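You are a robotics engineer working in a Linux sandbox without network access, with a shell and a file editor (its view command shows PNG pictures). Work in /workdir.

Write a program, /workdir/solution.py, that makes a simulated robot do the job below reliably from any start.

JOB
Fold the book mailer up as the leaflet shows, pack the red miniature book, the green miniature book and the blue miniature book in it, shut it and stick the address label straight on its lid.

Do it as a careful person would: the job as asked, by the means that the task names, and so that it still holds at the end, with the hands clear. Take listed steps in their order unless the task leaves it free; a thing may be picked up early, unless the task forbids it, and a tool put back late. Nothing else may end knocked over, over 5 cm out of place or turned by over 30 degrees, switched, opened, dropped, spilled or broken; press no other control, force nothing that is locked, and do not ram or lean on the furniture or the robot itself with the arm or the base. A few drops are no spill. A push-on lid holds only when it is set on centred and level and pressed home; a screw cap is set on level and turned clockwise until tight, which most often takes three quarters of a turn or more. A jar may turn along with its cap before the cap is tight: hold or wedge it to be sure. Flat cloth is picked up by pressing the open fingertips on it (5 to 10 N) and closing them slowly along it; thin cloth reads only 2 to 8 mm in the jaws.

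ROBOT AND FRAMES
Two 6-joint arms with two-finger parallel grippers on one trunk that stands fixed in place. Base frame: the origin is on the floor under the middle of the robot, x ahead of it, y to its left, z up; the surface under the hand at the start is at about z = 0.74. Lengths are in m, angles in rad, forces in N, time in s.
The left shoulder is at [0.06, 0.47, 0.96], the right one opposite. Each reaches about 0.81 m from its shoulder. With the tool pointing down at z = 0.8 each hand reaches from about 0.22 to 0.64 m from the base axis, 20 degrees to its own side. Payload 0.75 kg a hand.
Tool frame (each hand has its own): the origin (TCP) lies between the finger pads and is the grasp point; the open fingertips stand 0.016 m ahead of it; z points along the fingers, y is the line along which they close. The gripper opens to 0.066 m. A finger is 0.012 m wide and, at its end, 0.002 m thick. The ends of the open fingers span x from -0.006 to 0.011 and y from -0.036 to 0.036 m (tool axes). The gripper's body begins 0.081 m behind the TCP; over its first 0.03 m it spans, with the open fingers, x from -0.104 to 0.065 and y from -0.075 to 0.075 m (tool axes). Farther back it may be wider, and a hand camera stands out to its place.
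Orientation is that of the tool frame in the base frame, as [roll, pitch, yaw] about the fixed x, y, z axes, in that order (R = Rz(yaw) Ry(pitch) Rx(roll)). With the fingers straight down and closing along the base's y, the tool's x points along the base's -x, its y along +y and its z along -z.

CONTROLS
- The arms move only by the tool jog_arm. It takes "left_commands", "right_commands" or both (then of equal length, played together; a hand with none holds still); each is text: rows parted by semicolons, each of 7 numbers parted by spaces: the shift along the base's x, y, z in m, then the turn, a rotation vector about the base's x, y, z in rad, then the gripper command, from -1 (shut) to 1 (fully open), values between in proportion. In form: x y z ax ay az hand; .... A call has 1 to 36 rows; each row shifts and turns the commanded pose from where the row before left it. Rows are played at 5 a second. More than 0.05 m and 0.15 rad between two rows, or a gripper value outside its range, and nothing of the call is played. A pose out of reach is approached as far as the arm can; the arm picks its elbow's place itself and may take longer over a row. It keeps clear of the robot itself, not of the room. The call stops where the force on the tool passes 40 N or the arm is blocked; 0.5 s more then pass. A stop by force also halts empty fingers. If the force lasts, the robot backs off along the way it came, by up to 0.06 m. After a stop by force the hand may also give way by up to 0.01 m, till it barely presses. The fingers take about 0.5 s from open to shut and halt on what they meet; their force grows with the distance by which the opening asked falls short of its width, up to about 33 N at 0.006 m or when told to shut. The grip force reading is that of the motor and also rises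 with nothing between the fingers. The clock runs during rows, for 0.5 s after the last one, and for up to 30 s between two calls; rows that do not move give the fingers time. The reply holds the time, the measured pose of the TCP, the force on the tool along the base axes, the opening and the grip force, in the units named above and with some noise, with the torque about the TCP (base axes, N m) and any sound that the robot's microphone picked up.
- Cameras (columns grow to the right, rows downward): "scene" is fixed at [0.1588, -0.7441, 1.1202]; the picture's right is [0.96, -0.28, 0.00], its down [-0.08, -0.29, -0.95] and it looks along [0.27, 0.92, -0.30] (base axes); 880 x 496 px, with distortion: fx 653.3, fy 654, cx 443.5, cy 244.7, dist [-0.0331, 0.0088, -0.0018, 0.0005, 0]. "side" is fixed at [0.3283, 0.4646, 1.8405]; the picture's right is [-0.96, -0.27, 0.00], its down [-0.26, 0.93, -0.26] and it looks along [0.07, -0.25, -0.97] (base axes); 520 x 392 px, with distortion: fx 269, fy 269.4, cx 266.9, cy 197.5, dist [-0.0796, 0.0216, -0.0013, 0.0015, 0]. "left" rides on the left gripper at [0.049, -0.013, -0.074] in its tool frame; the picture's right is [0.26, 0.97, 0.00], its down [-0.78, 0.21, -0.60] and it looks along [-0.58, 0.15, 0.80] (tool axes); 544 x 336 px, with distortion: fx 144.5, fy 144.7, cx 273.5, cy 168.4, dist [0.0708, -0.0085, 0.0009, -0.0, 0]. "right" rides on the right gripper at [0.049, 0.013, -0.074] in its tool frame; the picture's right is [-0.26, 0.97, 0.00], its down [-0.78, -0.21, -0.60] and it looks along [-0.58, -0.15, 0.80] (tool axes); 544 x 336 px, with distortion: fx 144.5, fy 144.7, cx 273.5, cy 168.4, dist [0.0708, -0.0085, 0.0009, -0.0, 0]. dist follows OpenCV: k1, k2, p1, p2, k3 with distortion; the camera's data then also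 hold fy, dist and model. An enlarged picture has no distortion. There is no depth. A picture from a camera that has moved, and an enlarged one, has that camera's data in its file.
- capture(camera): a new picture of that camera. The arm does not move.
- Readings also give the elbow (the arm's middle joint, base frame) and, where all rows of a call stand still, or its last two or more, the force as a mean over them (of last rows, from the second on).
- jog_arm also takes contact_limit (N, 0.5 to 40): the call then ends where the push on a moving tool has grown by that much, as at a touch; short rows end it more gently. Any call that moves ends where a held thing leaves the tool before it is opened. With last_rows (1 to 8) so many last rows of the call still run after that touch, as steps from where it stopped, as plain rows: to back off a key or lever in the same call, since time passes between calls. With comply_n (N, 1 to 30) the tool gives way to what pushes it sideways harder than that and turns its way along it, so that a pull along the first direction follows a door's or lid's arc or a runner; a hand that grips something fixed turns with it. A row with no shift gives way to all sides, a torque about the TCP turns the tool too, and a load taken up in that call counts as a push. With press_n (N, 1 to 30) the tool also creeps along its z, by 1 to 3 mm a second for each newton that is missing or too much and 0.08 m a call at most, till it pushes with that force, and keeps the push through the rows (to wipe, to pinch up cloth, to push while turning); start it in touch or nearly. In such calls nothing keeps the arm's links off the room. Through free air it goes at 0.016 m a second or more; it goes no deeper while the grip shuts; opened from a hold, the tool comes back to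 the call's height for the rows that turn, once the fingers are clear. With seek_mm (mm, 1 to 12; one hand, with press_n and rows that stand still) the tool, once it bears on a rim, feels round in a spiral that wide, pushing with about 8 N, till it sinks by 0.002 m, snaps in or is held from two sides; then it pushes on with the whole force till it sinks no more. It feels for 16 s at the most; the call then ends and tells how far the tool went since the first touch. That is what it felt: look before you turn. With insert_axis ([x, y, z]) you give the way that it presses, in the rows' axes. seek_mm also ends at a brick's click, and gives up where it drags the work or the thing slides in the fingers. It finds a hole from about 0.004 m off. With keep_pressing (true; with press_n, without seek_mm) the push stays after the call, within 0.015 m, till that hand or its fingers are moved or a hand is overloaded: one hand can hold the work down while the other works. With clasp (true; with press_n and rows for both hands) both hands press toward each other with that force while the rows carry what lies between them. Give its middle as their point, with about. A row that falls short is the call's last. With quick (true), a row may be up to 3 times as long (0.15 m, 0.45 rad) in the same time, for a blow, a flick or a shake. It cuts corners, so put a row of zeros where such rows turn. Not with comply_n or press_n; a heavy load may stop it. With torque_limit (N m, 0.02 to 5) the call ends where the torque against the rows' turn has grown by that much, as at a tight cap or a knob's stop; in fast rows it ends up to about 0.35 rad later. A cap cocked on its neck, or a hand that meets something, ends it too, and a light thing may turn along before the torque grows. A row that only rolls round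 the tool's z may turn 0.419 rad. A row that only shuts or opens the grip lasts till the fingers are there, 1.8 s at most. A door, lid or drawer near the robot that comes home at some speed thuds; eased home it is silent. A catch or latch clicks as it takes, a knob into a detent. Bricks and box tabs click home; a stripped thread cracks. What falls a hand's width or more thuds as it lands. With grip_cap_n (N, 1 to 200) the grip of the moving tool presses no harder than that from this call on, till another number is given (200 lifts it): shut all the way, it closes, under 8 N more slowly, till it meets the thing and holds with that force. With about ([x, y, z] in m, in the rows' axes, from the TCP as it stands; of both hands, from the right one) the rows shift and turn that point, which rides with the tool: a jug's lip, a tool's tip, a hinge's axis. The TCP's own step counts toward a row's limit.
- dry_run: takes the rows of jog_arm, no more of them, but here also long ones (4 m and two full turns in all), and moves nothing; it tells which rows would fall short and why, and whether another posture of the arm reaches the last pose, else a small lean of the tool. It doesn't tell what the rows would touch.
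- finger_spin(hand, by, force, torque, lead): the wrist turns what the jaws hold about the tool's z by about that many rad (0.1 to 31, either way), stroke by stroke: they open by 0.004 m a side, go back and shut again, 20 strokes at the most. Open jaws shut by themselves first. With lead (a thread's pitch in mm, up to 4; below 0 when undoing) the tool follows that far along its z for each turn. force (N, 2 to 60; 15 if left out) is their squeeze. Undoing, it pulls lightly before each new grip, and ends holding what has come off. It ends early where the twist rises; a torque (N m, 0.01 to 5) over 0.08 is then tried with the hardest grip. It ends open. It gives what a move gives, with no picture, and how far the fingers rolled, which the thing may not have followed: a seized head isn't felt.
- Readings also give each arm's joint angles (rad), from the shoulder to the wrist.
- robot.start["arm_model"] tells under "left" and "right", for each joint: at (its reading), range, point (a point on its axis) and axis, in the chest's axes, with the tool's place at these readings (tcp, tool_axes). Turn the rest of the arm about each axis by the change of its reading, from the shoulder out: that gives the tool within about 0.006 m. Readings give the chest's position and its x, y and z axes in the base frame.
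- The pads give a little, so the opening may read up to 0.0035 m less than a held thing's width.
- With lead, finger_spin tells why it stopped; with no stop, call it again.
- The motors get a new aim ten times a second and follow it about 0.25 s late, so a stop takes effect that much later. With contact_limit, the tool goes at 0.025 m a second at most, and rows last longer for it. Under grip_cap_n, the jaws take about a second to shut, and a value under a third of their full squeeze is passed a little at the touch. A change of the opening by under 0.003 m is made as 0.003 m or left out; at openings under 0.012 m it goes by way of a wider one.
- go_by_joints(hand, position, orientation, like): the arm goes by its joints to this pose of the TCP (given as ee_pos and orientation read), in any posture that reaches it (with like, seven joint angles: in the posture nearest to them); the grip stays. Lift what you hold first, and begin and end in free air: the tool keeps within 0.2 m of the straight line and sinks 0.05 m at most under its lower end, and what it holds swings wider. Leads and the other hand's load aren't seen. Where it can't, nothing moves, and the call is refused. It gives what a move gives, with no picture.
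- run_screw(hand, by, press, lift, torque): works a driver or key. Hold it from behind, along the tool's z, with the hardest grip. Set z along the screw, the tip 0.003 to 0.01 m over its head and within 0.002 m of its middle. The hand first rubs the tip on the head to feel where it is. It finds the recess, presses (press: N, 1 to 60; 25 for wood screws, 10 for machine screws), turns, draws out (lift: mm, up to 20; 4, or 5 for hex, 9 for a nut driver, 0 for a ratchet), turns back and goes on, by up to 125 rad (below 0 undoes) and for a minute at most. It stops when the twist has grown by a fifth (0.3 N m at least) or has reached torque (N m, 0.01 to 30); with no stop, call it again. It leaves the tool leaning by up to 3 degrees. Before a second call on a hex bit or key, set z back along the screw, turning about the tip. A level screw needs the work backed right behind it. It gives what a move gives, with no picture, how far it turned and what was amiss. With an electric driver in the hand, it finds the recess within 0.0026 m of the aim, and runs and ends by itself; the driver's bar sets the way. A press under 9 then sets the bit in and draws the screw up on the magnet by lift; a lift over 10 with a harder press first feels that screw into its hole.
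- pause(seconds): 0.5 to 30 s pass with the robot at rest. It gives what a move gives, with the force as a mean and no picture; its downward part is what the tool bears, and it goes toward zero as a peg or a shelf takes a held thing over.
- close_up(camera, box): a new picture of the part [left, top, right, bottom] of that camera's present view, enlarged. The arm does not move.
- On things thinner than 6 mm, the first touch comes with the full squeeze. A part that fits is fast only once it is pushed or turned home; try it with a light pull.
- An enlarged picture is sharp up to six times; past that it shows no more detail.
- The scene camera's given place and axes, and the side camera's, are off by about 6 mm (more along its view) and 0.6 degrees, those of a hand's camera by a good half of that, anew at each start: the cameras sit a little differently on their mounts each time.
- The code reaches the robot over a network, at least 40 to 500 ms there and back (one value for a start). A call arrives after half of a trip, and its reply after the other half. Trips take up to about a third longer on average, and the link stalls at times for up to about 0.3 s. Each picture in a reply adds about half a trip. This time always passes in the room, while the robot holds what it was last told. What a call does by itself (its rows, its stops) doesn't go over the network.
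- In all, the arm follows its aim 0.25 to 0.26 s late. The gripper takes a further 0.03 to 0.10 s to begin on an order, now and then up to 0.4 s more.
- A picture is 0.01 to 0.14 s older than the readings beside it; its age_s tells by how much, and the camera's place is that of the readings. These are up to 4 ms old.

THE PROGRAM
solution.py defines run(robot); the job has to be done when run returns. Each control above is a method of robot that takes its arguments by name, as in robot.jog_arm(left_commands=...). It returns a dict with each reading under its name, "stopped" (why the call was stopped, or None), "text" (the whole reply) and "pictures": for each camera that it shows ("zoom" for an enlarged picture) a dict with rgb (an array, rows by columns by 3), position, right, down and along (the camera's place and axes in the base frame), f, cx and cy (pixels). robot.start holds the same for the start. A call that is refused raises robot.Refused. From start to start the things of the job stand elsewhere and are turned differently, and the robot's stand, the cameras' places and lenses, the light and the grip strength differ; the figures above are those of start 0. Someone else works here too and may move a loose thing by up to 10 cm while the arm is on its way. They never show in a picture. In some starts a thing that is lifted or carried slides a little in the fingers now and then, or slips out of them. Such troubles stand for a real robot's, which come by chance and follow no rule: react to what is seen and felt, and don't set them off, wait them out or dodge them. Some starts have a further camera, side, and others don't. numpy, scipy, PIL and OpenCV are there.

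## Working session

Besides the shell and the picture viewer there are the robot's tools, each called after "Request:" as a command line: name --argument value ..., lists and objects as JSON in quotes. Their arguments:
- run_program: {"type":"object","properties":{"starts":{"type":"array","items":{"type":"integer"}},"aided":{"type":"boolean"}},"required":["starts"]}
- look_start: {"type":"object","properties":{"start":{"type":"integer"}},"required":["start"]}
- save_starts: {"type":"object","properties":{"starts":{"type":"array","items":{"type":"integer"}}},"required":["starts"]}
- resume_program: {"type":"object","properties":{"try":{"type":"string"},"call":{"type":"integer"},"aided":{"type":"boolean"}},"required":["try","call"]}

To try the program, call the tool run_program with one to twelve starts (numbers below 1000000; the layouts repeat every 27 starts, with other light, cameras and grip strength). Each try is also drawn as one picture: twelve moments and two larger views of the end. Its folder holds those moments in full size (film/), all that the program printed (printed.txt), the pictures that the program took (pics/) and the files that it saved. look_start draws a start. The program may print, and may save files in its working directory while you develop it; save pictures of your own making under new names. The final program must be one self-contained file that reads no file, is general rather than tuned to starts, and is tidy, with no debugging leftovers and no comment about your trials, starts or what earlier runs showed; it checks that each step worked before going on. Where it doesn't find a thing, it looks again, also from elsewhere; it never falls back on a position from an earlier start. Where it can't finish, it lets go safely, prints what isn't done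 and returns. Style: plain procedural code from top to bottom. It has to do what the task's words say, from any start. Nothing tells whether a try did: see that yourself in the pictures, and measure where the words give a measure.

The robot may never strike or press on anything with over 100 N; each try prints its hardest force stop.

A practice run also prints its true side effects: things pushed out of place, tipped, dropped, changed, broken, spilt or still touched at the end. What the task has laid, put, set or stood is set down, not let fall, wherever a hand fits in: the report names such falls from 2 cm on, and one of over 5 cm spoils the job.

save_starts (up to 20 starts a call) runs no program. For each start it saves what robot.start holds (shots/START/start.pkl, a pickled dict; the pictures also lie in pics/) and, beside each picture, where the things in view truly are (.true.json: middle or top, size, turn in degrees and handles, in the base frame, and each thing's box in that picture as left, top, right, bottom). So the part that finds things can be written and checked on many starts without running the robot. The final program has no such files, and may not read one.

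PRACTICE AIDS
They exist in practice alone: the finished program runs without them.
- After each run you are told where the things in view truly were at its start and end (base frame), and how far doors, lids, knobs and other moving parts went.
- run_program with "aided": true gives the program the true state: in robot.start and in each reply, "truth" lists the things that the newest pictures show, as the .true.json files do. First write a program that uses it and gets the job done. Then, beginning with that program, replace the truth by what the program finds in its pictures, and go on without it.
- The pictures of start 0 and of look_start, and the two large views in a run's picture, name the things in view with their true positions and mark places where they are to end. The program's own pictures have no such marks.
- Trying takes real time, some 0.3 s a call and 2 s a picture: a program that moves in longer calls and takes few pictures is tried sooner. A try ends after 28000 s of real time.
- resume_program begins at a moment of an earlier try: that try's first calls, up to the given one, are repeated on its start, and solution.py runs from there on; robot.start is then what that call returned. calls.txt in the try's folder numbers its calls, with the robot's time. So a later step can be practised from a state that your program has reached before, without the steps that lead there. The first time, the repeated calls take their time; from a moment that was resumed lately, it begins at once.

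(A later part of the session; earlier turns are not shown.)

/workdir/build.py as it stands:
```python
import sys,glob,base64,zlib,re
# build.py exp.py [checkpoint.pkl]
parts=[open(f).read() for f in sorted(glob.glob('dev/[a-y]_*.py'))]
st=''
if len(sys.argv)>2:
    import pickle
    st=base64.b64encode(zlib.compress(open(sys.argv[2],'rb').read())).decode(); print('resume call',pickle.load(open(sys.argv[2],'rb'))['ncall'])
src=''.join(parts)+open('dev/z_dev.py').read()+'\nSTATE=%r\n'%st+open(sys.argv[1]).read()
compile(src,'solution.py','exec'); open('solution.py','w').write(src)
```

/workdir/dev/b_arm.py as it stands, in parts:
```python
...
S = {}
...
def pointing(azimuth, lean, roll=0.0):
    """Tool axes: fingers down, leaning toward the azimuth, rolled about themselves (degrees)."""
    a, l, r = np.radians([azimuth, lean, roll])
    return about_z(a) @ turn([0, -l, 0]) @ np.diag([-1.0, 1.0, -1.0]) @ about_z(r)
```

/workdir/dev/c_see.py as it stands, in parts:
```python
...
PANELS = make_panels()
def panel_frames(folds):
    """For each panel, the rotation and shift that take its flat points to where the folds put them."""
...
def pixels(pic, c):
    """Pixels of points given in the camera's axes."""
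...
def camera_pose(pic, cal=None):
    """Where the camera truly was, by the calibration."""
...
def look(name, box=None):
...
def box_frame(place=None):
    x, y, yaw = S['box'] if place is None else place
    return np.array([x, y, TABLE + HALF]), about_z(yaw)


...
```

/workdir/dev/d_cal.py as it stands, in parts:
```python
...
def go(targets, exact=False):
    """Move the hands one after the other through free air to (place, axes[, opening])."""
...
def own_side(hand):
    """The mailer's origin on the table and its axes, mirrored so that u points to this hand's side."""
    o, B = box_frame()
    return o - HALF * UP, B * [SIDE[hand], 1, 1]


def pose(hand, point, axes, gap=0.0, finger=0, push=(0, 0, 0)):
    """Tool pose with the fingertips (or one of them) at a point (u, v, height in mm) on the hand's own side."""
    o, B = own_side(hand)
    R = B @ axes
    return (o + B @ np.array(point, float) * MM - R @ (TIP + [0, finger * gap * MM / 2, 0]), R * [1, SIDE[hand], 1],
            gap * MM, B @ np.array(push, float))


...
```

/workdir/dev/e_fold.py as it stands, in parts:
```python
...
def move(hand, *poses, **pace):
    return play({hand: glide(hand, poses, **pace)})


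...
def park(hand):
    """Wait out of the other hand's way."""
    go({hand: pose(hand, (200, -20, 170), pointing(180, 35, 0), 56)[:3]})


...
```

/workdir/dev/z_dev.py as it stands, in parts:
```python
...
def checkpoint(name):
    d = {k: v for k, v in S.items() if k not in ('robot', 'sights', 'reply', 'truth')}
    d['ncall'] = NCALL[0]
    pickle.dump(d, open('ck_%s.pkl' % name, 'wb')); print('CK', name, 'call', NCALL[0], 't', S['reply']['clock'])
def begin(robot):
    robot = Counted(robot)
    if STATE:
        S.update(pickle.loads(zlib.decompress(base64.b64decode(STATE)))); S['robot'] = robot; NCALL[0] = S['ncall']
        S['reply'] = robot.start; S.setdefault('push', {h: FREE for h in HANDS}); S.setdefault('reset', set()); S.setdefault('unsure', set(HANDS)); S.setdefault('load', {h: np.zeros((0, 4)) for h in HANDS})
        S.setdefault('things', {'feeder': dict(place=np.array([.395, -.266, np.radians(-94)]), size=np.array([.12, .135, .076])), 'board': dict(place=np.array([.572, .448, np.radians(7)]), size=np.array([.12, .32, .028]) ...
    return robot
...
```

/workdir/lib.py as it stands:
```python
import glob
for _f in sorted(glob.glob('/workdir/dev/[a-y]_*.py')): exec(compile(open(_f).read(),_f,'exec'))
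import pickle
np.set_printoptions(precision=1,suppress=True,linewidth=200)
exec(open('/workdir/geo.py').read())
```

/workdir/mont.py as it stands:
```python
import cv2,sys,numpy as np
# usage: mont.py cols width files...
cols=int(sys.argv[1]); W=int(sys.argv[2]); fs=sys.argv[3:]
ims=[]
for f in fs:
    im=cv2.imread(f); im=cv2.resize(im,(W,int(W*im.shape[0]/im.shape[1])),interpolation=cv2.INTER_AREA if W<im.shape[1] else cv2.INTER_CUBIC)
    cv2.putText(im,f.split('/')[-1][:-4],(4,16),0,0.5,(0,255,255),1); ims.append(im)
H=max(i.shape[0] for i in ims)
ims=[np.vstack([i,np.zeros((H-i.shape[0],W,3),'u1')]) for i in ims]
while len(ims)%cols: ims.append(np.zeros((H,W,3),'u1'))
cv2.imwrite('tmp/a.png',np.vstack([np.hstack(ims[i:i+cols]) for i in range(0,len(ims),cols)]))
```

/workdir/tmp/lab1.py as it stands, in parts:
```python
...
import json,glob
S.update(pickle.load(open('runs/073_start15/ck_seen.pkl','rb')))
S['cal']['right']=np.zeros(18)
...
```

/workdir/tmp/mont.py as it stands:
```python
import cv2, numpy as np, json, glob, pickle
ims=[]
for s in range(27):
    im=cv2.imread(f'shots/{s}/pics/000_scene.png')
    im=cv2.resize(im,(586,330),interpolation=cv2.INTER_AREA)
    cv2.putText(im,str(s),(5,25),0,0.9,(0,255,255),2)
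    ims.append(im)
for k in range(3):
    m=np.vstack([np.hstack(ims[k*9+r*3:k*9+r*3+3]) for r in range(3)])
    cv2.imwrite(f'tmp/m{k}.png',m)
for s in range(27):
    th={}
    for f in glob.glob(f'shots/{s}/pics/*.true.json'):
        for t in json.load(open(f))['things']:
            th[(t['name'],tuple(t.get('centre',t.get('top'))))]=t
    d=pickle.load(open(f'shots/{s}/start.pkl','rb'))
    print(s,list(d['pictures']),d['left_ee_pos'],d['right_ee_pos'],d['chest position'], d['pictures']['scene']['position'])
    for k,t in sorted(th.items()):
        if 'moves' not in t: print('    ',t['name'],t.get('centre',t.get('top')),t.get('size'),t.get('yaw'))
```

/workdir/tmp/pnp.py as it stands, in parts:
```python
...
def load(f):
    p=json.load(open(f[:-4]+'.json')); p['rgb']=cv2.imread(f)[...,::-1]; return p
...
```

Request:
resume_program --try "runs/073_start15" --call 443 --aided true

```text
start 15: the program ran to its end; ended at 944 s after 38 calls; force stops 0; side effects: none; picture: runs/075_start15/film.png
truly, at the start (base frame, m): book mailer middle [0.338, 0.037, 0.741], turned -91.0 degrees; miniature book middle [0.586, 0.341, 0.76], turned 4.0 degrees; book mailer inside top [0.342, 0.036, 0.743], turned -91.0 degrees; miniature book middle [0.572, 0.448, 0.76], turned 7.0 degrees; miniature book middle [0.559, 0.555, 0.76], turned 10.0 degrees; address label middle [0.358, -0.263, 0.815], turned -94.0 degrees; book mailer back wall middle [0.422, 0.036, 0.741], turned to -0.0 degrees (shut 90.0, open 0.0); book mailer right outer wall middle [0.337, -0.098, 0.741], turned to -0.0 degrees (shut 90.0, open 0.0); book mailer front wall middle [0.256, 0.037, 0.741], turned to 0.0 degrees (shut 90.0, open 0.0); book mailer right back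 ear middle [0.419, -0.087, 0.741], turned to 0.0 degrees (shut 90.0, open 0.0); book mailer right front ear middle [0.256, -0.085, 0.741], turned to -0.0 degrees (shut 90.0, open 0.0); book mailer right wall top middle [0.337, -0.133, 0.741], turned to -0.0 degrees (shut 90.0, open 0.0); book mailer lid middle [0.503, 0.035, 0.741], turned to -0.0 degrees (shut 90.0, open 0.0); book mailer right inner wall middle [0.336, -0.167, 0.741], turned to -0.0 degrees (shut 90.0, open 0.0); book mailer right lid wing middle [0.502, -0.08, 0.741], turned to 0.0 degrees (shut 90.0, open 0.0); book mailer left outer wall middle [0.34, 0.172, 0.741], turned to -0.0 degrees (shut 90.0, open 0.0)
truly, at the end (base frame, m): book mailer inside top [0.387, 0.078, 0.743], turned -89.0 degrees; address label middle [0.384, 0.066, 0.804], turned -88.0 degrees; book mailer right wall top middle [0.385, -0.023, 0.804], turned to 93.9 degrees (shut 90.0, open 0.0); book mailer right lid wing middle [0.387, -0.015, 0.779], turned to 89.1 degrees (shut 90.0, open 0.0); book mailer right front ear middle [0.356, -0.023, 0.772], turned to 90.0 degrees (shut 90.0, open 0.0); book mailer lid middle [0.384, 0.078, 0.802], turned to 91.5 degrees (shut 90.0, open 0.0); book mailer right inner wall middle [0.385, -0.019, 0.773], turned to 85.4 degrees (shut 90.0, open 0.0); book mailer right outer wall middle [0.385, -0.026, 0.773], turned to 89.6 degrees (shut 90.0, open 0.0); book mailer back wall middle [0.434, 0.079, 0.773], turned to 91.1 degrees (shut 90.0, open 0.0); book mailer front wall middle [0.331, 0.077, 0.773], turned to 89.2 degrees (shut 90.0, open 0.0); book mailer left wall top middle [0.381, 0.178, 0.805], turned to 89.9 degrees (shut 90.0, open 0.0); book mailer left lid wing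 middle [0.383, 0.17, 0.779], turned to 89.1 degrees (shut 90.0, open 0.0); book mailer left inner wall middle [0.381, 0.174, 0.774], turned to 89.5 degrees (shut 90.0, open 0.0); book mailer left outer wall middle [0.381, 0.181, 0.773], turned to 89.6 degrees (shut 90.0, open 0.0); label feeder middle [0.401, -0.266, 0.777], turned -94.0 degrees; book board middle [0.572, 0.448, 0.746], turned 7.0 degrees
truly, parts that move: book mailer back wall turns from 90 (shut) to 0 (open) degrees: -0 at the start, -0 to 91.2 on the way, 91.1 at the end; book mailer right outer wall turns from 90 (shut) to 0 (open) degrees: -0 at the start, -0 to 89.6 on the way, 89.6 at the end; book mailer front wall turns from 90 (shut) to 0 (open) degrees: 0 at the start, 0 to 89.2 on the way, 89.2 at the end; book mailer right back ear turns from 90 (shut) to 0 (open) degrees: 0 at the start, 0 to 0 on the way, 0 at the end; book mailer right front ear turns from 90 (shut) to 0 (open) degrees: -0 at the start, -0 to 90 on the way, 90 at the end; book mailer right wall top turns from 90 (shut) to 0 (open) degrees: -0 at the start, -0 to 93.9 on the way, 93.9 at the end; book mailer lid turns from 90 (shut) to 0 (open) degrees: -0 at the start, -0 to 91.5 on the way, 91.5 at the end; book mailer right inner wall turns from 90 (shut) to 0 (open) degrees: -0 at the start, -0 to 85.4 on the way, 85.4 at the end
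in [357.3 -67.4  74.6] 24.5 [(array([339.8, -31.6,  75. ]), np.float64(-5.1), 0)]
shut [356.6 -68.5  77.4] 0.1 [(array([339.8, -31.6,  77. ]), np.float64(-5.1), 0)]
60 [355.7 -66.7 136.7] 0.1 [(array([340.8, -30.6, 128. ]), np.float64(-5.1), 19)]
above [ 27.1 -33.7 102.8] [(array([ 8.4,  1.6, 95. ]), np.float64(-0.1), 21)]
above [ 27.1 -33.7 102.8] 0.1 [(array([ 9.4,  1.6, 95. ]), np.float64(-0.1), 21)]
CK above call 464 t 924.8
92 [ 26.4 -32.4  93.5] [(array([ 7.4,  2.7, 85. ]), np.float64(-0.1), 21)]
84 [ 26.4 -32.   84.6] [(array([ 7.4,  3.7, 78. ]), np.float64(-0.1), 19)]
84 [ 26.4 -32.   84.6] 0.1 [(array([ 7.4,  3.7, 78. ]), np.float64(-0.1), 19)]
press [ 26.6 -30.5  85. ] [(array([ 8.4,  2.6, 77. ]), np.float64(-0.1), 35)]
press [ 26.6 -30.5  85. ] 0.1 [(array([ 8.4,  2.6, 77. ]), np.float64(-0.1), 35)]
CK pressed call 472 t 933.2
open [ 23.8 -31.7  90.7] [(array([ 7.4,  2.7, 78. ]), np.float64(-0.1), 34)]
35 [ 39.9 -32.1  88.9] [(array([ 9.4,  1.6, 76. ]), np.float64(-0.1), 21)]
60 [ 63.5 -32.2  88.4] [(array([10.4,  1.6, 74. ]), np.float64(-0.1), 19)]
60 [ 63.5 -32.2  88.4] 12.1 [(array([10.4,  1.6, 74. ]), np.float64(-0.1), 18)]
off [ 63.7 -32.4  89. ] [(array([11.3,  0.6, 64. ]), np.float64(0.9), 3)]
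CK off call 481 t 943.8
```

```bash
cd /workdir && python3 mont.py 4 420 $(ls runs/075_start15/pics/*.png | tail -13)
```

```text
(no output)
```

View /workdir/tmp/a.png

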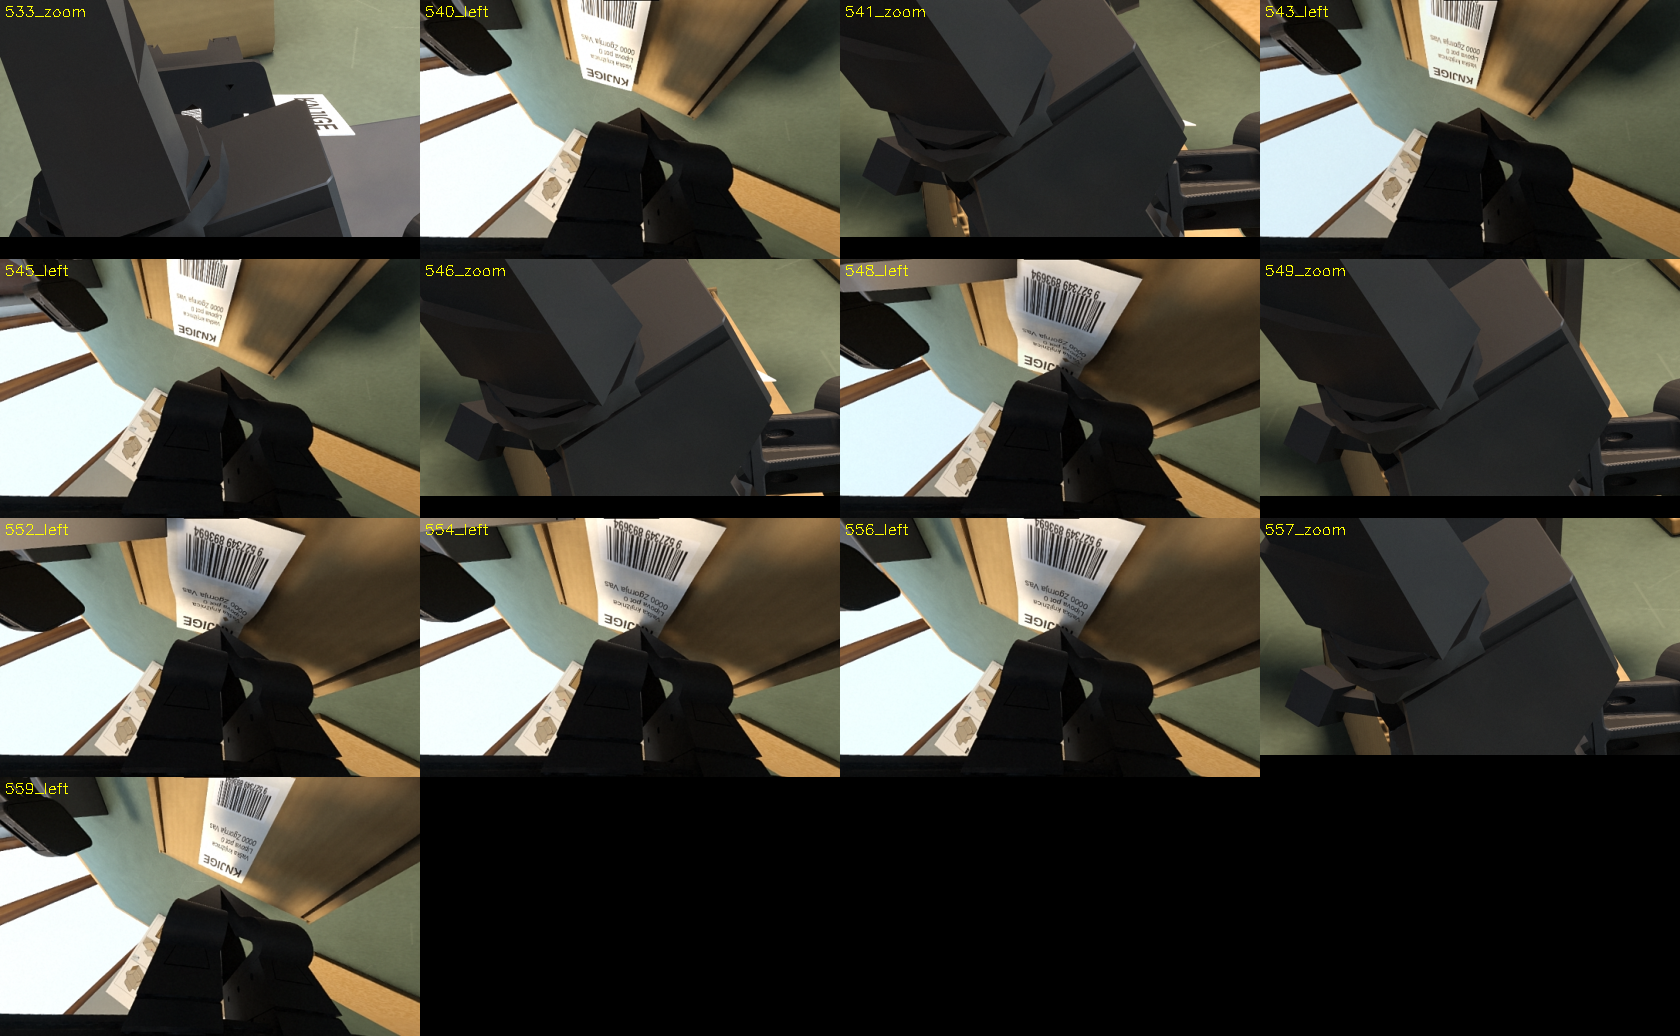

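```bash
cd /workdir
cat > exp/e32.py <<'E'
def seel(tag):
    look('left'); o,B=own_side('right')
    print(tag,[t for t in S.get('truth',[]) if 'address' in t['name'] or t['name'] in('book mailer lid',)])
def run(robot):
    robot=begin(robot); h='left'
    park('right')
    def at(v,height,gap,force=0): return pose(h,(-11,v,height),pointing(90,14,180),gap,0,(0,0,-force))
    go({h:at(35,90,40)[:3]},True); seel('before')
    for gap in (38,0):
        poses=[]
        for v in np.linspace(35,-33,6): poses+=[at(v,72,gap),at(v,64,gap),at(v,64,gap,10),at(v,64,gap,10),at(v,64,gap),at(v,72,gap)]
        move(h,*poses,at(-33,90,gap),speed=.06); seel('dabbed')
    go({h:at(0,130,66)[:3]}); seel('end')
    park(h); look('scene',(330,230,500,326))
    checkpoint('done')
E
python3 build.py exp/e32.py runs/075_start15/ck_off.pkl && python3 mock.py -q
```

```text
resume call 481
time 42.0
```

Request:
resume_program --try "runs/075_start15" --call 481 --aided true

```text
start 15: the program ran to its end; ended at 996 s after 16 calls; force stops 0; side effects: none; picture: runs/076_start15/film.png
truly, at the start (base frame, m): book mailer middle [0.338, 0.037, 0.741], turned -91.0 degrees; miniature book middle [0.586, 0.341, 0.76], turned 4.0 degrees; book mailer inside top [0.342, 0.036, 0.743], turned -91.0 degrees; miniature book middle [0.572, 0.448, 0.76], turned 7.0 degrees; miniature book middle [0.559, 0.555, 0.76], turned 10.0 degrees; address label middle [0.358, -0.263, 0.815], turned -94.0 degrees; book mailer back wall middle [0.422, 0.036, 0.741], turned to -0.0 degrees (shut 90.0, open 0.0); book mailer right outer wall middle [0.337, -0.098, 0.741], turned to -0.0 degrees (shut 90.0, open 0.0); book mailer front wall middle [0.256, 0.037, 0.741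], turned to 0.0 degrees (shut 90.0, open 0.0); book mailer right back ear middle [0.419, -0.087, 0.741], turned to 0.0 degrees (shut 90.0, open 0.0); book mailer right front ear middle [0.256, -0.085, 0.741], turned to -0.0 degrees (shut 90.0, open 0.0); book mailer right wall top middle [0.337, -0.133, 0.741], turned to -0.0 degrees (shut 90.0, open 0.0); book mailer lid middle [0.503, 0.035, 0.741], turned to -0.0 degrees (shut 90.0, open 0.0); book mailer right inner wall middle [0.336, -0.167, 0.741], turned to -0.0 degrees (shut 90.0, open 0.0); book mailer right lid wing middle [0.502, -0.08, 0.741], turned to 0.0 degrees (shut 90.0, open 0.0); book mailer left outer wall middle [0.34, 0.172, 0.741], turned to -0.0 degrees (shut 90.0, open 0.0)
truly, at the end (base frame, m): address label middle [0.386, 0.065, 0.804], turned -89.0 degrees; book mailer left wall top middle [0.383, 0.176, 0.805], turned to 89.9 degrees (shut 90.0, open 0.0); book mailer right wall top middle [0.386, -0.024, 0.804], turned to 93.9 degrees (shut 90.0, open 0.0); book mailer left outer wall middle [0.383, 0.18, 0.773], turned to 89.6 degrees (shut 90.0, open 0.0); book mailer left inner wall middle [0.383, 0.172, 0.774], turned to 89.5 degrees (shut 90.0, open 0.0); book mailer right outer wall middle [0.387, -0.027, 0.773], turned to 89.6 degrees (shut 90.0, open 0.0); book mailer right lid wing middle [0.388, -0.016, 0.779], turned to 89.1 degrees (shut 90.0, open 0.0); book mailer right inner wall middle [0.386, -0.02, 0.773], turned to 85.4 degrees (shut 90.0, open 0.0); label feeder middle [0.401, -0.266, 0.777], turned -94.0 degrees; book mailer lid middle [0.385, 0.076, 0.802], turned to 91.5 degrees (shut 90.0, open 0.0); book mailer front wall middle [0.333, 0.075, 0.773],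 turned to 89.2 degrees (shut 90.0, open 0.0); book mailer tuck flap middle [0.336, 0.075, 0.772], turned to 88.1 degrees (shut 90.0, open 0.0); book mailer back wall middle [0.436, 0.077, 0.773], turned to 91.2 degrees (shut 90.0, open 0.0); book board middle [0.572, 0.448, 0.746], turned 7.0 degrees
truly, parts that move: book mailer back wall turns from 90 (shut) to 0 (open) degrees: -0 at the start, -0 to 91.2 on the way, 91.2 at the end; book mailer right outer wall turns from 90 (shut) to 0 (open) degrees: -0 at the start, -0 to 89.6 on the way, 89.6 at the end; book mailer front wall turns from 90 (shut) to 0 (open) degrees: 0 at the start, 0 to 89.2 on the way, 89.2 at the end; book mailer right back ear turns from 90 (shut) to 0 (open) degrees: 0 at the start, 0 to 0 on the way, 0 at the end; book mailer right front ear turns from 90 (shut) to 0 (open) degrees: -0 at the start, -0 to -0 on the way, -0 at the end; book mailer right wall top turns from 90 (shut) to 0 (open) degrees: -0 at the start, -0 to 93.9 on the way, 93.9 at the end; book mailer lid turns from 90 (shut) to 0 (open) degrees: -0 at the start, -0 to 91.5 on the way, 91.5 at the end; book mailer right inner wall turns from 90 (shut) to 0 (open) degrees: -0 at the start, -0 to 85.4 on the way, 85.4 at the end
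before [{'name': 'address label', 'centre': [0.384, 0.066, 0.804], 'size': [0.06, 0.08, 0.0], 'yaw': -88.0, 'tilt': 3, 'foot_top_z': [0.802, 0.806]}, {'name': 'book mailer lid', 'centre': [0.384, 0.078, 0.802], 'moves': 'turns', 'axis': [0.02, -1.0, 0.0], 'pivot': [0.433, 0.079, 0.804], 'now': 91.5, 'shut_open': [90.0, 0.0]}]
dabbed [{'name': 'address label', 'centre': [0.385, 0.065, 0.804], 'size': [0.06, 0.08, 0.0], 'yaw': -88.0, 'tilt': 3, 'foot_top_z': [0.802, 0.806]}, {'name': 'book mailer lid', 'centre': [0.384, 0.077, 0.802], 'moves': 'turns', 'axis': [0.02, -1.0, 0.0], 'pivot': [0.434, 0.078, 0.804], 'now': 91.5, 'shut_open': [90.0, 0.0]}]
dabbed [{'name': 'address label', 'centre': [0.386, 0.065, 0.804], 'size': [0.06, 0.08, 0.0], 'yaw': -89.0, 'tilt': 3, 'foot_top_z': [0.802, 0.806]}, {'name': 'book mailer lid', 'centre': [0.385, 0.076, 0.802], 'moves': 'turns', 'axis': [0.02, -1.0, 0.0], 'pivot': [0.435, 0.077, 0.804], 'now': 91.5, 'shut_open': [90.0, 0.0]}]
end [{'name': 'address label', 'centre': [0.386, 0.065, 0.804], 'size': [0.06, 0.08, 0.0], 'yaw': -89.0, 'tilt': 3, 'foot_top_z': [0.802, 0.806]}, {'name': 'book mailer lid', 'centre': [0.385, 0.076, 0.802], 'moves': 'turns', 'axis': [0.02, -1.0, 0.0], 'pivot': [0.435, 0.077, 0.804], 'now': 91.5, 'shut_open': [90.0, 0.0]}]
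CK done call 497 t 995.3
```

```bash
cd /workdir && python3 mont.py 2 760 $(ls runs/076_start15/pics/*.png | tail -3) runs/075_start15/pics/548_left.png
```

```text
(no output)
```

View /workdir/tmp/a.png

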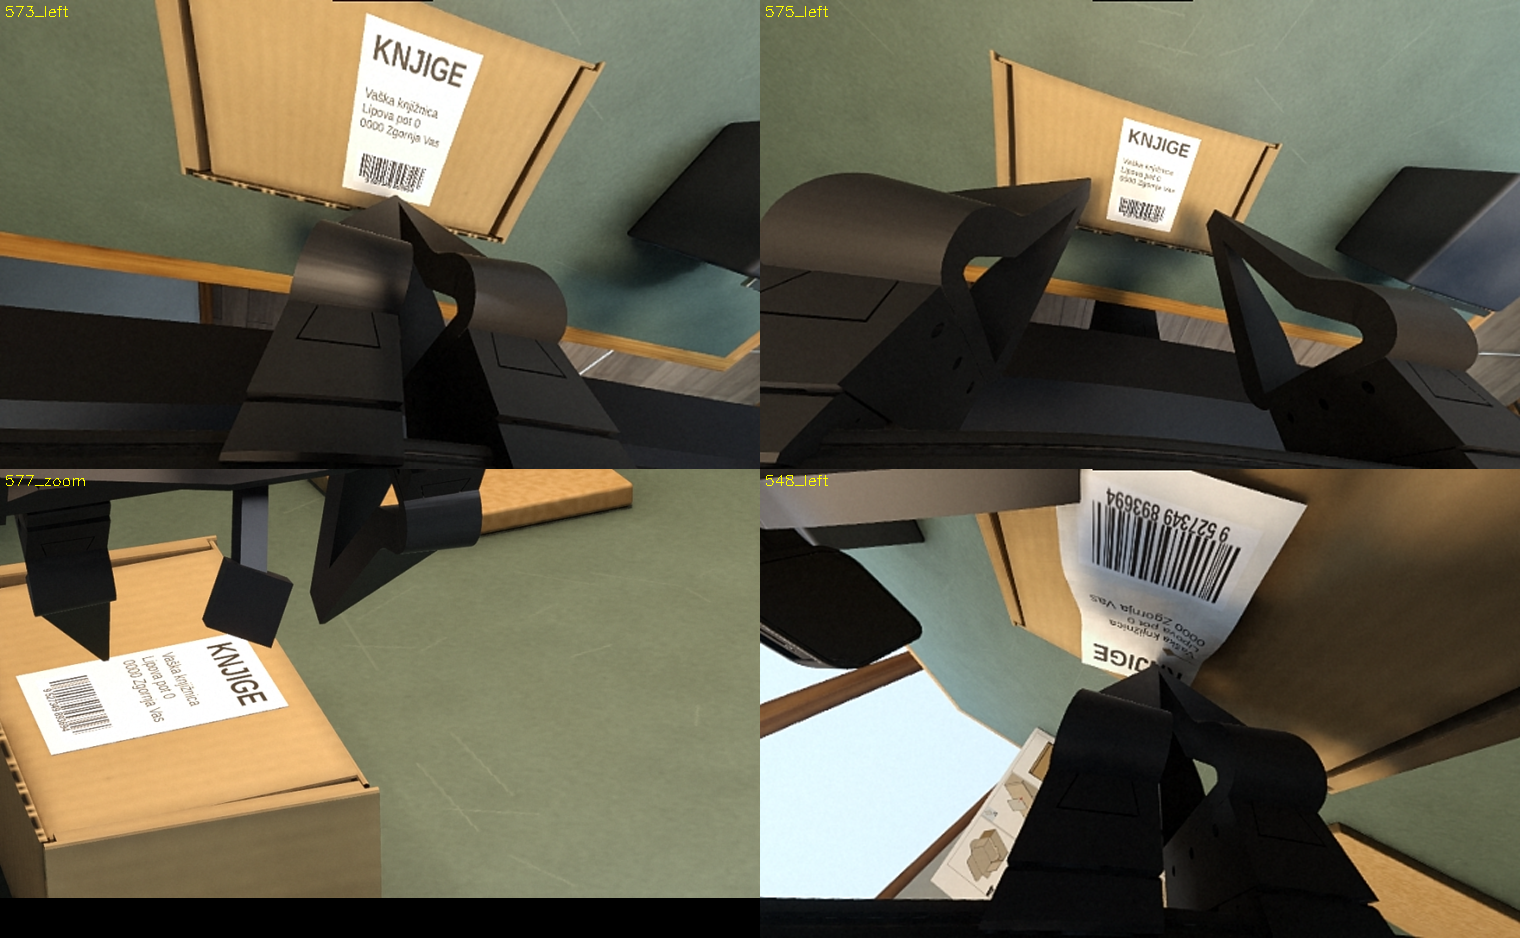

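```bash
cd /workdir
cat > tmp/gather.py <<'E'
exec(open('/workdir/lib.py').read())
import glob
A=[]
for f in sorted(glob.glob('runs/*/shots.pkl')):
    L=pickle.load(open(f,'rb'))
    for pic,st in L:
        if isinstance(st,tuple): A.append((f[5:8],pic,st))
    print(f[5:16],len(L),end='; ')
pickle.dump(A,open('tmp/shots_all.pkl','wb')); print(len(A))
E
python3 tmp/gather.py; cat exp/e13.py exp/e18.py | head -80; grep -l "survey" exp/*.py; cat dev/base0.py dev/model.py | head -30
```

```text
025_start15 2; 026_start15 7; 027_start15 10; 030_start15 3; 031_start15 5; 032_start15 7; 033_start15 2; 034_start15 4; 035_start15 4; 036_start15 2; 037_start15 2; 038_start15 7; 039_start15 2; 040_start15 2; 041_start15 1; 042_start15 1; 043_start15 1; 046_start15 1; 050_start15 1; 060_start15 1; 065_start15 1; 066_start15 3; 067_start15 3; 068_start15 3; 069_start15 3; 071_start15 2; 072_start15 1; 81
def run(robot):
    robot=begin(robot); S['folds']={}
    h,g='right','left'
    H=pointing(140,20,20); A=pointing(172,14,90); f=lower_finger(A)
    go({g:pose(g,(75,170,20),H)[:3],h:pose(h,(153,174,12),A,50,f)[:3]},True)
    hold(g,75,170,H,brace=(-3,0)); cheat(h,tag='held')
    ok,path=scoop(h,'right wing',(146,174),A,24,9); cheat(tag=ok)
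    move(h,path(12,4),path(8,0,8),speed=0.03); cheat(tag='rest')
    U=pointing(180,55,90); H2=pointing(100,28,-80)
    P=lambda u,w: pose(h,(u,180,w),U,66,f)
    withdraw(g,20); go({h:P(154,12)[:3],g:pose(g,(55,-3,20),H2)[:3]},True)
    hold(g,55,-3,H2); cheat(h,tag='held')
    move(h,P(151,4),P(148,2),P(136,2),speed=0.02); move(h,P(86,3),speed=0.04); print('under',tip(h,f)); cheat(h)
    def arc(a):
        x,r=swung('back',a,(86,180,0)); return pose(h,x,facing(pointing(180,55+15*min(1,a/45))[:,2],-f*r[:,2]),66,f)
    for a0,a1 in ((5,30),(30,60),(60,86)):
        assume(back=a1)
        move(h,*[arc(a) for a in np.linspace(a0,a1,4)],speed=0.08); print(a1,tip(h,f)); cheat()
        if S['folds']['back']<10: return
    def low(a,v=150):
        x,r=swung('back',a,(85,v,-1)); return pose(h,x,pointing(186,68,0),66,f)
    move(h,low(80,180),low(70),speed=0.08); cheat(h,tag='low')
    for a in (104,109,114):
        assume(back=a)
        follow(h,low,a-30,a,f); cheat(tag=a)
        move(h,low(a-30)); cheat(tag='back')
        if S['folds']['back']>86 and not MOCK: break
    assume(back=90); withdraw(h,80); cheat('left','right','scene',tag='off'); checkpoint('back')
def run(robot):
    robot=begin(robot)
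    crease_back('right'); checkpoint('walls')
exp/e1.py
exp/e2.py
import numpy as np, pickle
from scipy.spatial.transform import Rotation as Rot
def rpy(o): return Rot.from_euler('xyz',o).as_matrix()
LOG=[]
CMD={}; GRIP={'left':1,'right':1}
def strip(r): return {k:v for k,v in r.items() if k not in('pictures',)}
def init(robot):
    for h in ('left','right'):
        CMD[h]=[np.array(robot.start[h+'_ee_pos']),rpy(robot.start[h+'_orientation'])]
    LOG.append((None,strip(robot.start)))
def go(robot,h,p=None,R=None,g=None,n=None,wait=0,**kw):
    p0,R0=CMD[h]
    p=p0 if p is None else np.array(p,float); R=R0 if R is None else R
    if g is not None: GRIP[h]=g
    rv=Rot.from_matrix(R@R0.T).as_rotvec(); d=p-p0
    n=n or max(1,int(np.ceil(max(np.linalg.norm(d)/0.03,np.linalg.norm(rv)/0.12))))
    rows=[list(d/n)+list(rv/n)+[GRIP[h]]]*n+[[0]*6+[GRIP[h]]]*wait
    r=robot.jog_arm(**{h+'_commands':';'.join(' '.join('%.6f'%v for v in x) for x in rows)},**kw)
    CMD[h]=[p,R]
    LOG.append(({k:(v[0].copy(),v[1].copy()) for k,v in CMD.items()},strip(r)))
    return r
DOWN=np.diag([-1.,1,-1])
def tool(az,tilt,roll=0):
    return Rot.from_euler('z',az,degrees=True).as_matrix()@Rot.from_euler('y',-tilt,degrees=True).as_matrix()@DOWN@Rot.from_euler('z',roll,degrees=True).as_matrix()
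import numpy as np, cv2
from scipy.spatial.transform import Rotation as Rot
MM = 0.001
HALF = 1.5 * MM
def mirrored(pts): return pts + [(-u, v) for u, v in pts[::-1]]
def make_panels():
```

```bash
cd /workdir && cat > tmp/view.py <<'E'
exec(open('/workdir/lib.py').read())
import sys
S.update(pickle.load(open('runs/073_start15/ck_seen.pkl','rb')))
A=pickle.load(open('tmp/shots_all.pkl','rb'))
ims=[]
for i in map(int,sys.argv[1:]):
    run,pic,(box,folds)=A[i]; im=pic['rgb'][...,::-1].copy(); p,R=camera_pose(pic); o,B=box_frame(box)
    for name,(r,t) in panel_frames(folds).items():
        O=PANELS[name]['outline']; O=np.c_[O,0*O[:,0]]
        E=np.concatenate([a+(b-a)*np.linspace(0,1,12)[:,None] for a,b in zip(O,np.roll(O,-1,0))])
        c=((E@r.T+t)@B.T+o-p)@R; x=pixels(pic,c)[c[:,2]>0.3*np.linalg.norm(c,axis=1)]
        for a in x: cv2.circle(im,tuple((a*4).round().astype(int)),2,(255,0,255),-1,cv2.LINE_AA,2)
    cv2.putText(im,'%d r%s %s'%(i,run,pic['camera']),(4,16),0,.5,(0,255,255),1); ims.append(cv2.resize(im,None,fx=.75,fy=.75,interpolation=cv2.INTER_AREA))
while len(ims)%4: ims.append(ims[0]*0)
cv2.imwrite('tmp/a.png',np.vstack([np.hstack(ims[i:i+4]) for i in range(0,len(ims),4)]))
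E
python3 tmp/view.py 22 23 36 40 42 44 45 47 56 58 60 61 62 63 66 70 73 75 77 79
```

```text
(no output)
```

View /workdir/tmp/a.png

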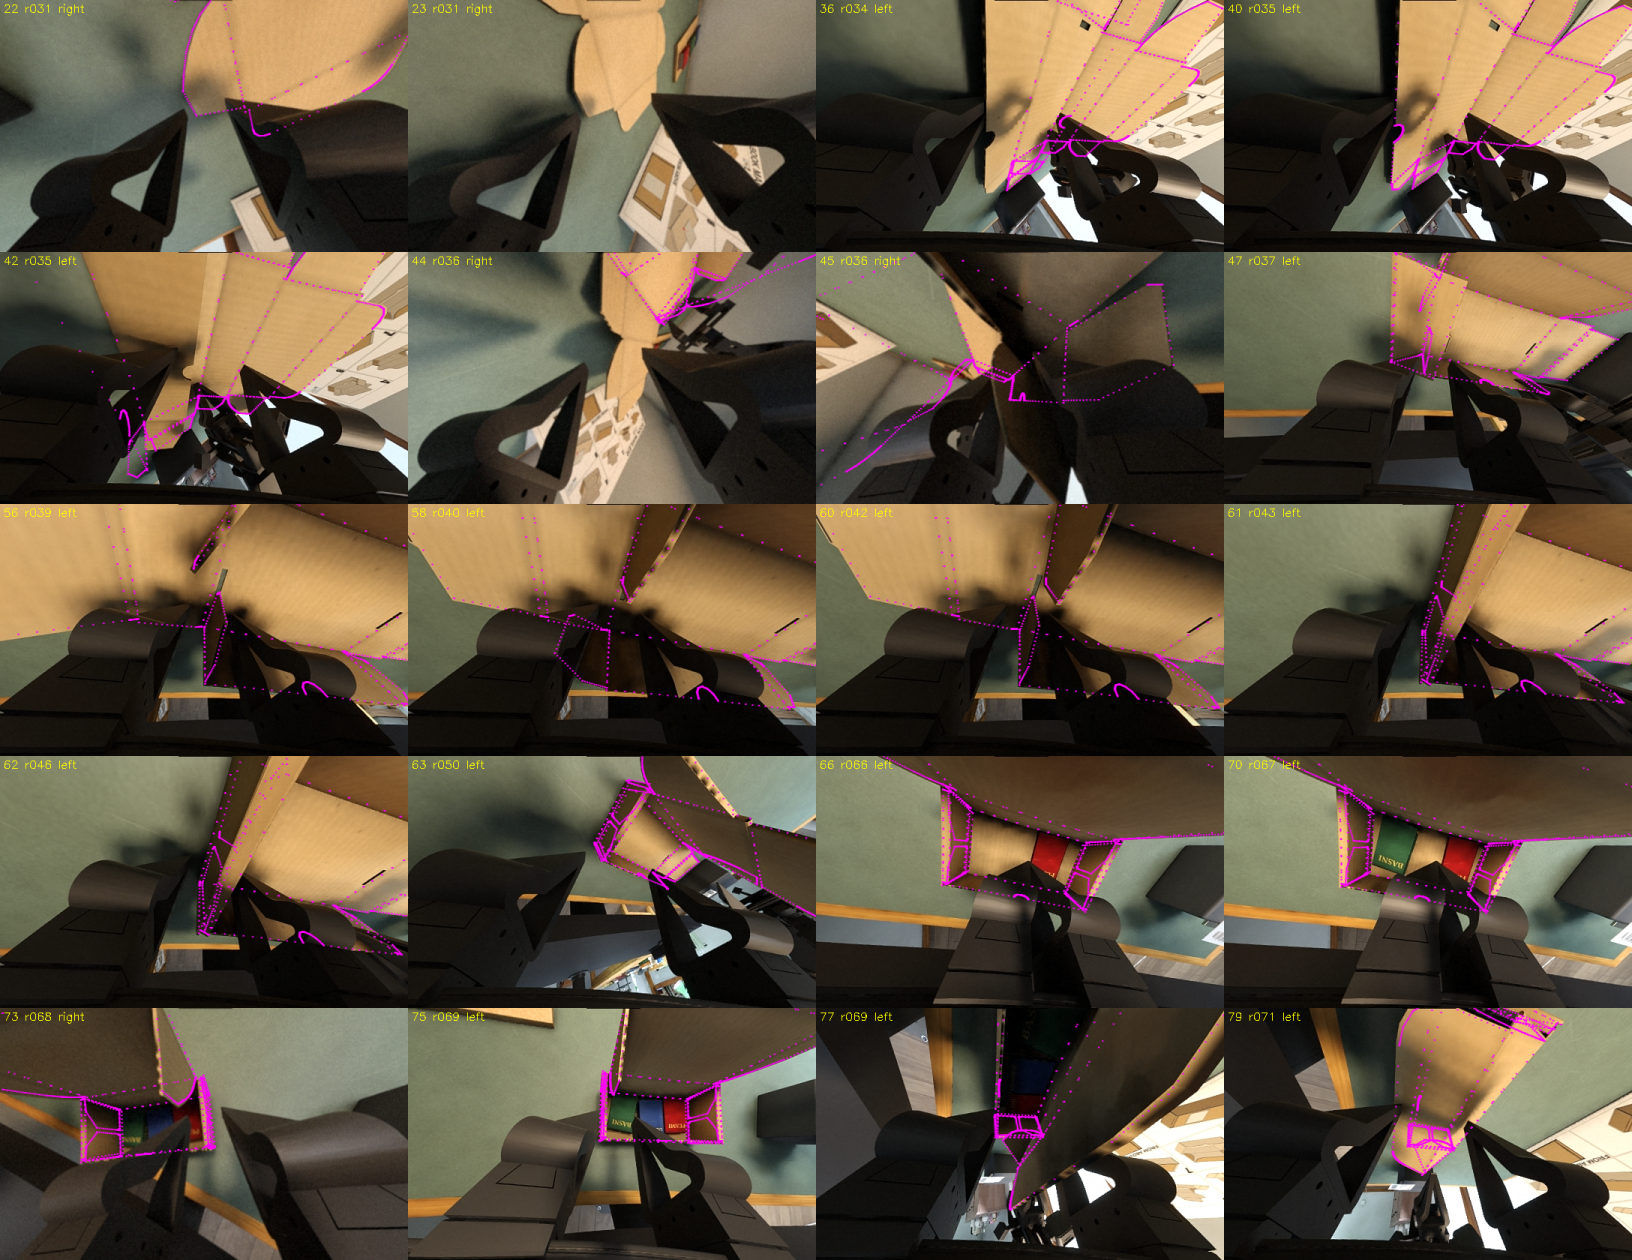

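```bash
cd /workdir && ls exp | tr '\n' ' '; for f in 19 20 21 22 23 24 25 26; do echo "## e$f"; cat exp/e$f.py | cut -c1-220 | head -24; done; echo; sed -n '/^def run/,$p' runs/069_start15/solution.py;  sed -n '/^def run/,$p' runs/071_start15/solution.py; cat tmp/lay.py
```

```text
e1.py e10.py e11.py e12.py e13.py e14.py e15.py e16.py e17.py e18.py e19.py e2.py e20.py e21.py e22.py e23.py e24.py e25.py e26.py e27.py e28.py e29.py e3.py e30.py e31.py e32.py e4.py e5.py e6.py e7.py e8.py e9.py ## e19
def run(robot):
    robot=begin(robot)
    steady_back('right'); assume(back=90); unload('left',rise=80); cheat('right',tag='pinched'); checkpoint('held')
    fold_back_ear('left'); assume(left_back_ear=88); cheat(tag='back ear')
    fold_front_ear('left'); assume(left_front_ear=88); cheat(tag='front ear'); checkpoint('ears')
    raise_flap('left'); cheat(tag='raised'); checkpoint('raised')
    roll_flap('left'); checkpoint('left')
## e20
def run(robot):
    robot=begin(robot)
    let_go('right'); cheat(tag='free')
    go({'right': pose('right', (160, -10, 110), pointing(180, 30, 90), 50)[:3]})
    steady_back('right'); assume(back=90,left_outer=0,left_top=0,left_inner=0); cheat('right',tag='back held'); checkpoint('held')
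    roll_flap('left'); checkpoint('left')
## e21
def run(robot):
    robot=begin(robot)
    raise_flap('left'); cheat(tag='raised'); checkpoint('raised')
    roll_flap('left'); checkpoint('rolled')
    let_go('right'); out=steady_back('right'); cheat(tag='back')
    seat_tab('left'); checkpoint('seated')
    move('right',*out,speed=.08); limit_grip('left',200); let_go('left',36,80); cheat(tag='free'); checkpoint('left')
## e22
def run(robot):
    robot=begin(robot)
    hand='left'
    def at(h,gap,f=0,u=100.3): return pose(hand,(u,-24,h),pointing(180,3,-90),gap,0,push=(0,0,-f))
    def show(t): cheat(tag=t); print('      ',tip(hand),S['reply'][hand+'_finger_gap'],S['reply'][hand+'_finger_force'],box_frame()[1].T@felt(hand))
    show('start')
    move(hand,at(25,0)); move(hand,*[at(25,13)]*3,at(34,13),at(34,13),*[at(34,7.5)]*4); show('regrip')
    move(hand,at(34,7.5,8),at(28,7.5,8),at(28,7.5,8),speed=.02); show('a')
    move(hand,at(20,7.5,8),at(20,7.5,8),speed=.02); show('b')
    move(hand,at(10,7.5,8),at(10,7.5,8),speed=.02); show('c')
    checkpoint('pressed')
    zoom_at('scene',(-100,0,35),0.08)
    zoom_at('left',(-100,25,55),0.04)
## e23
def run(robot):
    robot=begin(robot)
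    def at(h,gap,f=0): return pose('left',(100,-20,h),pointing(180,3,-90),gap,0,push=(0,0,-f))
    go({'left':at(90,36)[:3]},True); move('left',at(25,36),*[at(25,0)]*4,at(25,0,15),speed=.08); cheat(tag='held')
    A=pointing(150,30,-30)
    def fing(v,h=56,f=0): return pose('right',(-10,v,h),A,0,0,push=(0,f,0))
    A=pointing(180,35,0)
    def fing(v,h=56,f=0): return pose('right',(30,v,h),A,0,0,push=(0,f,0))
    go({'right':fing(-36,100)[:3]},True); move('right',fing(-36),fing(-46,56,-2),fing(-50,56,-3)); cheat(tag='out'); print(tip('right'),box_frame()[1].T@felt('right'))
    move('right',fing(-56,56,-4),fing(-56,56,-4)); cheat(tag='out2'); print(tip('right'),box_frame()[1].T@felt('right'))
    move('right',fing(-36),fing(-36,100)); cheat(tag='off')
    move('right',fing(-75,100),fing(-75),fing(-56,56,2),fing(-54,56,4),fing(-54,56,4),speed=.08); cheat(tag='in'); print(tip('right'),box_frame()[1].T@felt('right'))
    move('right',fing(-75),fing(-75,100),speed=.08); cheat(tag='off')
## e24
def run(robot):
    robot=begin(robot); h='right'
    let_go(h); lagq(h)
    go({h: pose(h, (170, 0, 120), pointing(180, 30, 0), 56)[:3]}); lagq(h)
    go({h: pose(h, (154, 66, 76), facing(pointing(180, 38)[:, 2], (0, -1, 0)), 56)[:3]}); lagq(h)
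## e25
def run(robot):
    robot=begin(robot)
    carry('left',np.array([.37,.08,-np.pi/2])); cheat(tag='carried')
    roll_flap('right'); close_wall('right'); seat_tab('right',False); cheat(tag='free'); checkpoint('right')
## e26
def run(robot):
    robot=begin(robot)
    hand,holder='right','left'; outer=lower_finger(pointing(180, 30, 90))
    def at(u, height, lean=30): return pose(hand, (u, -28, height), pointing(180, lean, 90), 66, outer)
    go({hand: at(248, 90)[:3]})
    move(holder, on_front(holder), on_front(holder, 60, v=-48.5), speed=0.06)
    cheat('right',tag='lifted'); look('scene'); lagq(holder)
    for t in S['truth']:
        if 'wall' in t['name']: print(t['name'][12:],np.array(t['centre'])*1000)
    move(hand, at(246, 10), at(240, 5), speed=0.08); lagq(hand); look('right')

def run(robot):
    robot=begin(robot)
    go({'left':pose('left',(190,0,170),pointing(180,40,0),56)[:3]})
    for h in ('left','right'):
        o=OTHER[h]
        steady_front(o,-20)
        out=pinch_wing(h); cheat(tag='pinched'); print(jaws(h))
        let_go(o)
        if h=='right':
            crease_tuck(o); cheat(tag='tuck')
        move(h,*out,speed=.06); withdraw(h,85); assume(**{h+'_wing':101}); cheat(tag='wing')
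        checkpoint('wing_'+h)
        if h=='right': go({'left':pose('left',(150,0,200),pointing(180,30,60),56)[:3]})
        else: go({'right':pose('right',(190,0,170),pointing(180,40,0),56)[:3]})
        set_wing(h); assume(**{h+'_wing':90}); cheat(h,tag='set')
    press_wall('right')
    checkpoint('set')
    shut_lid('left'); assume(lid=90,tuck=90)
    unload('right',rise=50); cheat('left',tag='end')
    checkpoint('shut')
def run(robot):
    robot=begin(robot)
    for h in ('right',):
        o=OTHER[h]
        park(h)
        set_wing(o); assume(**{o+'_wing':90})
        steady_front(o,-20)
        fold_wing(h); assume(**{h+'_wing':101})
        let_go(o); cheat(tag='wing')
        park(o)
        set_wing(h); assume(**{h+'_wing':90}); cheat(h,tag='set')
    press_wall('right')
    checkpoint('set')
    crease_tuck('left'); cheat(tag='tuck')
    checkpoint('tuck')
    shut_lid('left'); assume(lid=90,tuck=90)
    unload('right',rise=50); cheat('left',tag='end')
    checkpoint('shut')
exec(open('lib.py').read())
import json
def things(n):
    T={}
    for f in glob.glob('shots/%d/pics/*.true.json'%n):
        for t in json.load(open(f))['things']:
            if 'centre' in t: T[(t['name'],tuple(t['centre']))]=t
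    return list(T.values())
if __name__=='__main__':
  ims=[]
  for n in range(27):
    im=np.full((300,220,3),255,'u1')
    def px(P): return np.round(np.c_[(P[:,0]-.12)*280,(0.66-P[:,1])*280]*8).astype('i4')
    T=things(n)
    for t in T:
        if t['name'].startswith('book mailer'): continue
        a,b=np.array(t['size'][:2])/2; P=np.array([[a,b],[-a,b],[-a,-b],[a,-b]])@about_z(np.radians(t['yaw']))[:2,:2].T+t['centre'][:2]
        cv2.polylines(im,[px(P)],True,(0,0,200) if 'book' in t['name'] else (0,0,0),1,cv2.LINE_AA,3)
    m=[t for t in T if t['name']=='book mailer'][0]
    for p in PANELS.values(): cv2.polylines(im,[px(p['outline']@about_z(np.radians(m['yaw']))[:2,:2].T+m['centre'][:2])],True,(30,130,200),1,cv2.LINE_AA,3)
    for x in (.17,.41): cv2.polylines(im,[px(np.array([[x,-1],[x,1]]))],False,(200,200,200),1,cv2.LINE_AA,3)
    cv2.polylines(im,[px(np.array([[0,0],[1,0.]]))],False,(200,200,200),1,cv2.LINE_AA,3)
    cv2.putText(im,str(n),(3,14),0,.5,(0,0,0)); im[:,-1]=0; im[-1]=0; ims.append(im)
  cv2.imwrite('tmp/a.png',np.vstack([np.hstack(ims[i:i+9]) for i in (0,9,18)]))
  print({t['name']:t['size'] for t in things(7) if 'mailer' not in t['name']})
```

```bash
cd /workdir && python3 tmp/lay.py; sed -n '/^def run/,$p' runs/059_start15/solution.py;  sed -n '/^def run/,$p' runs/047_start15/solution.py; sed -n '/^def run/,$p' runs/056_start15/solution.py; sed -n '/^def run/,$p' runs/034_start15/solution.py; sed -n '/^def run/,$p' runs/035_start15/solution.py;  sed -n '/^def run/,$p' runs/061_start15/solution.py
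```

```text
{'miniature book': [0.054, 0.078, 0.016], 'address label': [0.06, 0.08, 0.0], 'book board': [0.12, 0.32, 0.012]}
def run(robot):
    robot=begin(robot)
    go({'right':pose('right',(200,-20,130),pointing(180,30,0),56)[:3]}); lagq('right')
    steady_front('left'); cheat(tag='held')
    carry('left',np.array([.37,.16,-np.pi/2])); cheat(tag='carried')
    fold_ear('right','back'); cheat(tag='be')
    fold_ear('right','front'); cheat(tag='fe'); checkpoint('ears')
    raise_flap('right'); cheat(tag='raised'); checkpoint('raised')
    carry('left',np.array([.37,.08,-np.pi/2])); cheat(tag='carried')
    roll_flap('right'); seat_tab('right',False); cheat(tag='free'); checkpoint('right')
def run(robot):
    robot=begin(robot)
    carry('right',np.array([.365,.045,-np.pi/2])); cheat(tag='carried'); checkpoint('ears')
    raise_flap('left'); assume(left_outer=90,left_top=88); checkpoint('raised')
    roll_flap('left'); checkpoint('left')
def run(robot):
    robot=begin(robot)
    roll_flap('left'); seat_tab('left',True); cheat(tag='free'); checkpoint('left')
def run(robot):
    robot=begin(robot)
    slide(np.array([.424,.04,-np.pi/2])); cheat(tag='slid'); checkpoint('slid')
    raise_front('left'); cheat(tag='front'); checkpoint('front')
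    crease_back('right'); checkpoint('walls')
def run(robot):
    robot=begin(robot)
    raise_front('left'); cheat(tag='front'); checkpoint('front')
    crease_back('right'); checkpoint('walls')
def run(robot):
    robot=begin(robot)
    recover('right'); go({'right':pose('right',(200,-20,130),pointing(180,30,0),56)[:3]}); lagq('right')
    steady_front('left'); cheat(tag='held'); lagq('left')
    carry('left',np.array([.37,.16,-np.pi/2])); cheat(tag='carried')
    fold_ear('right','back'); cheat(tag='be')
    fold_ear('right','front'); cheat(tag='fe'); checkpoint('ears')
    raise_flap('right'); cheat(tag='raised'); checkpoint('raised')
    carry('left',np.array([.37,.08,-np.pi/2])); cheat(tag='carried')
    roll_flap('right'); seat_tab('right',False); cheat(tag='free'); checkpoint('right')
```

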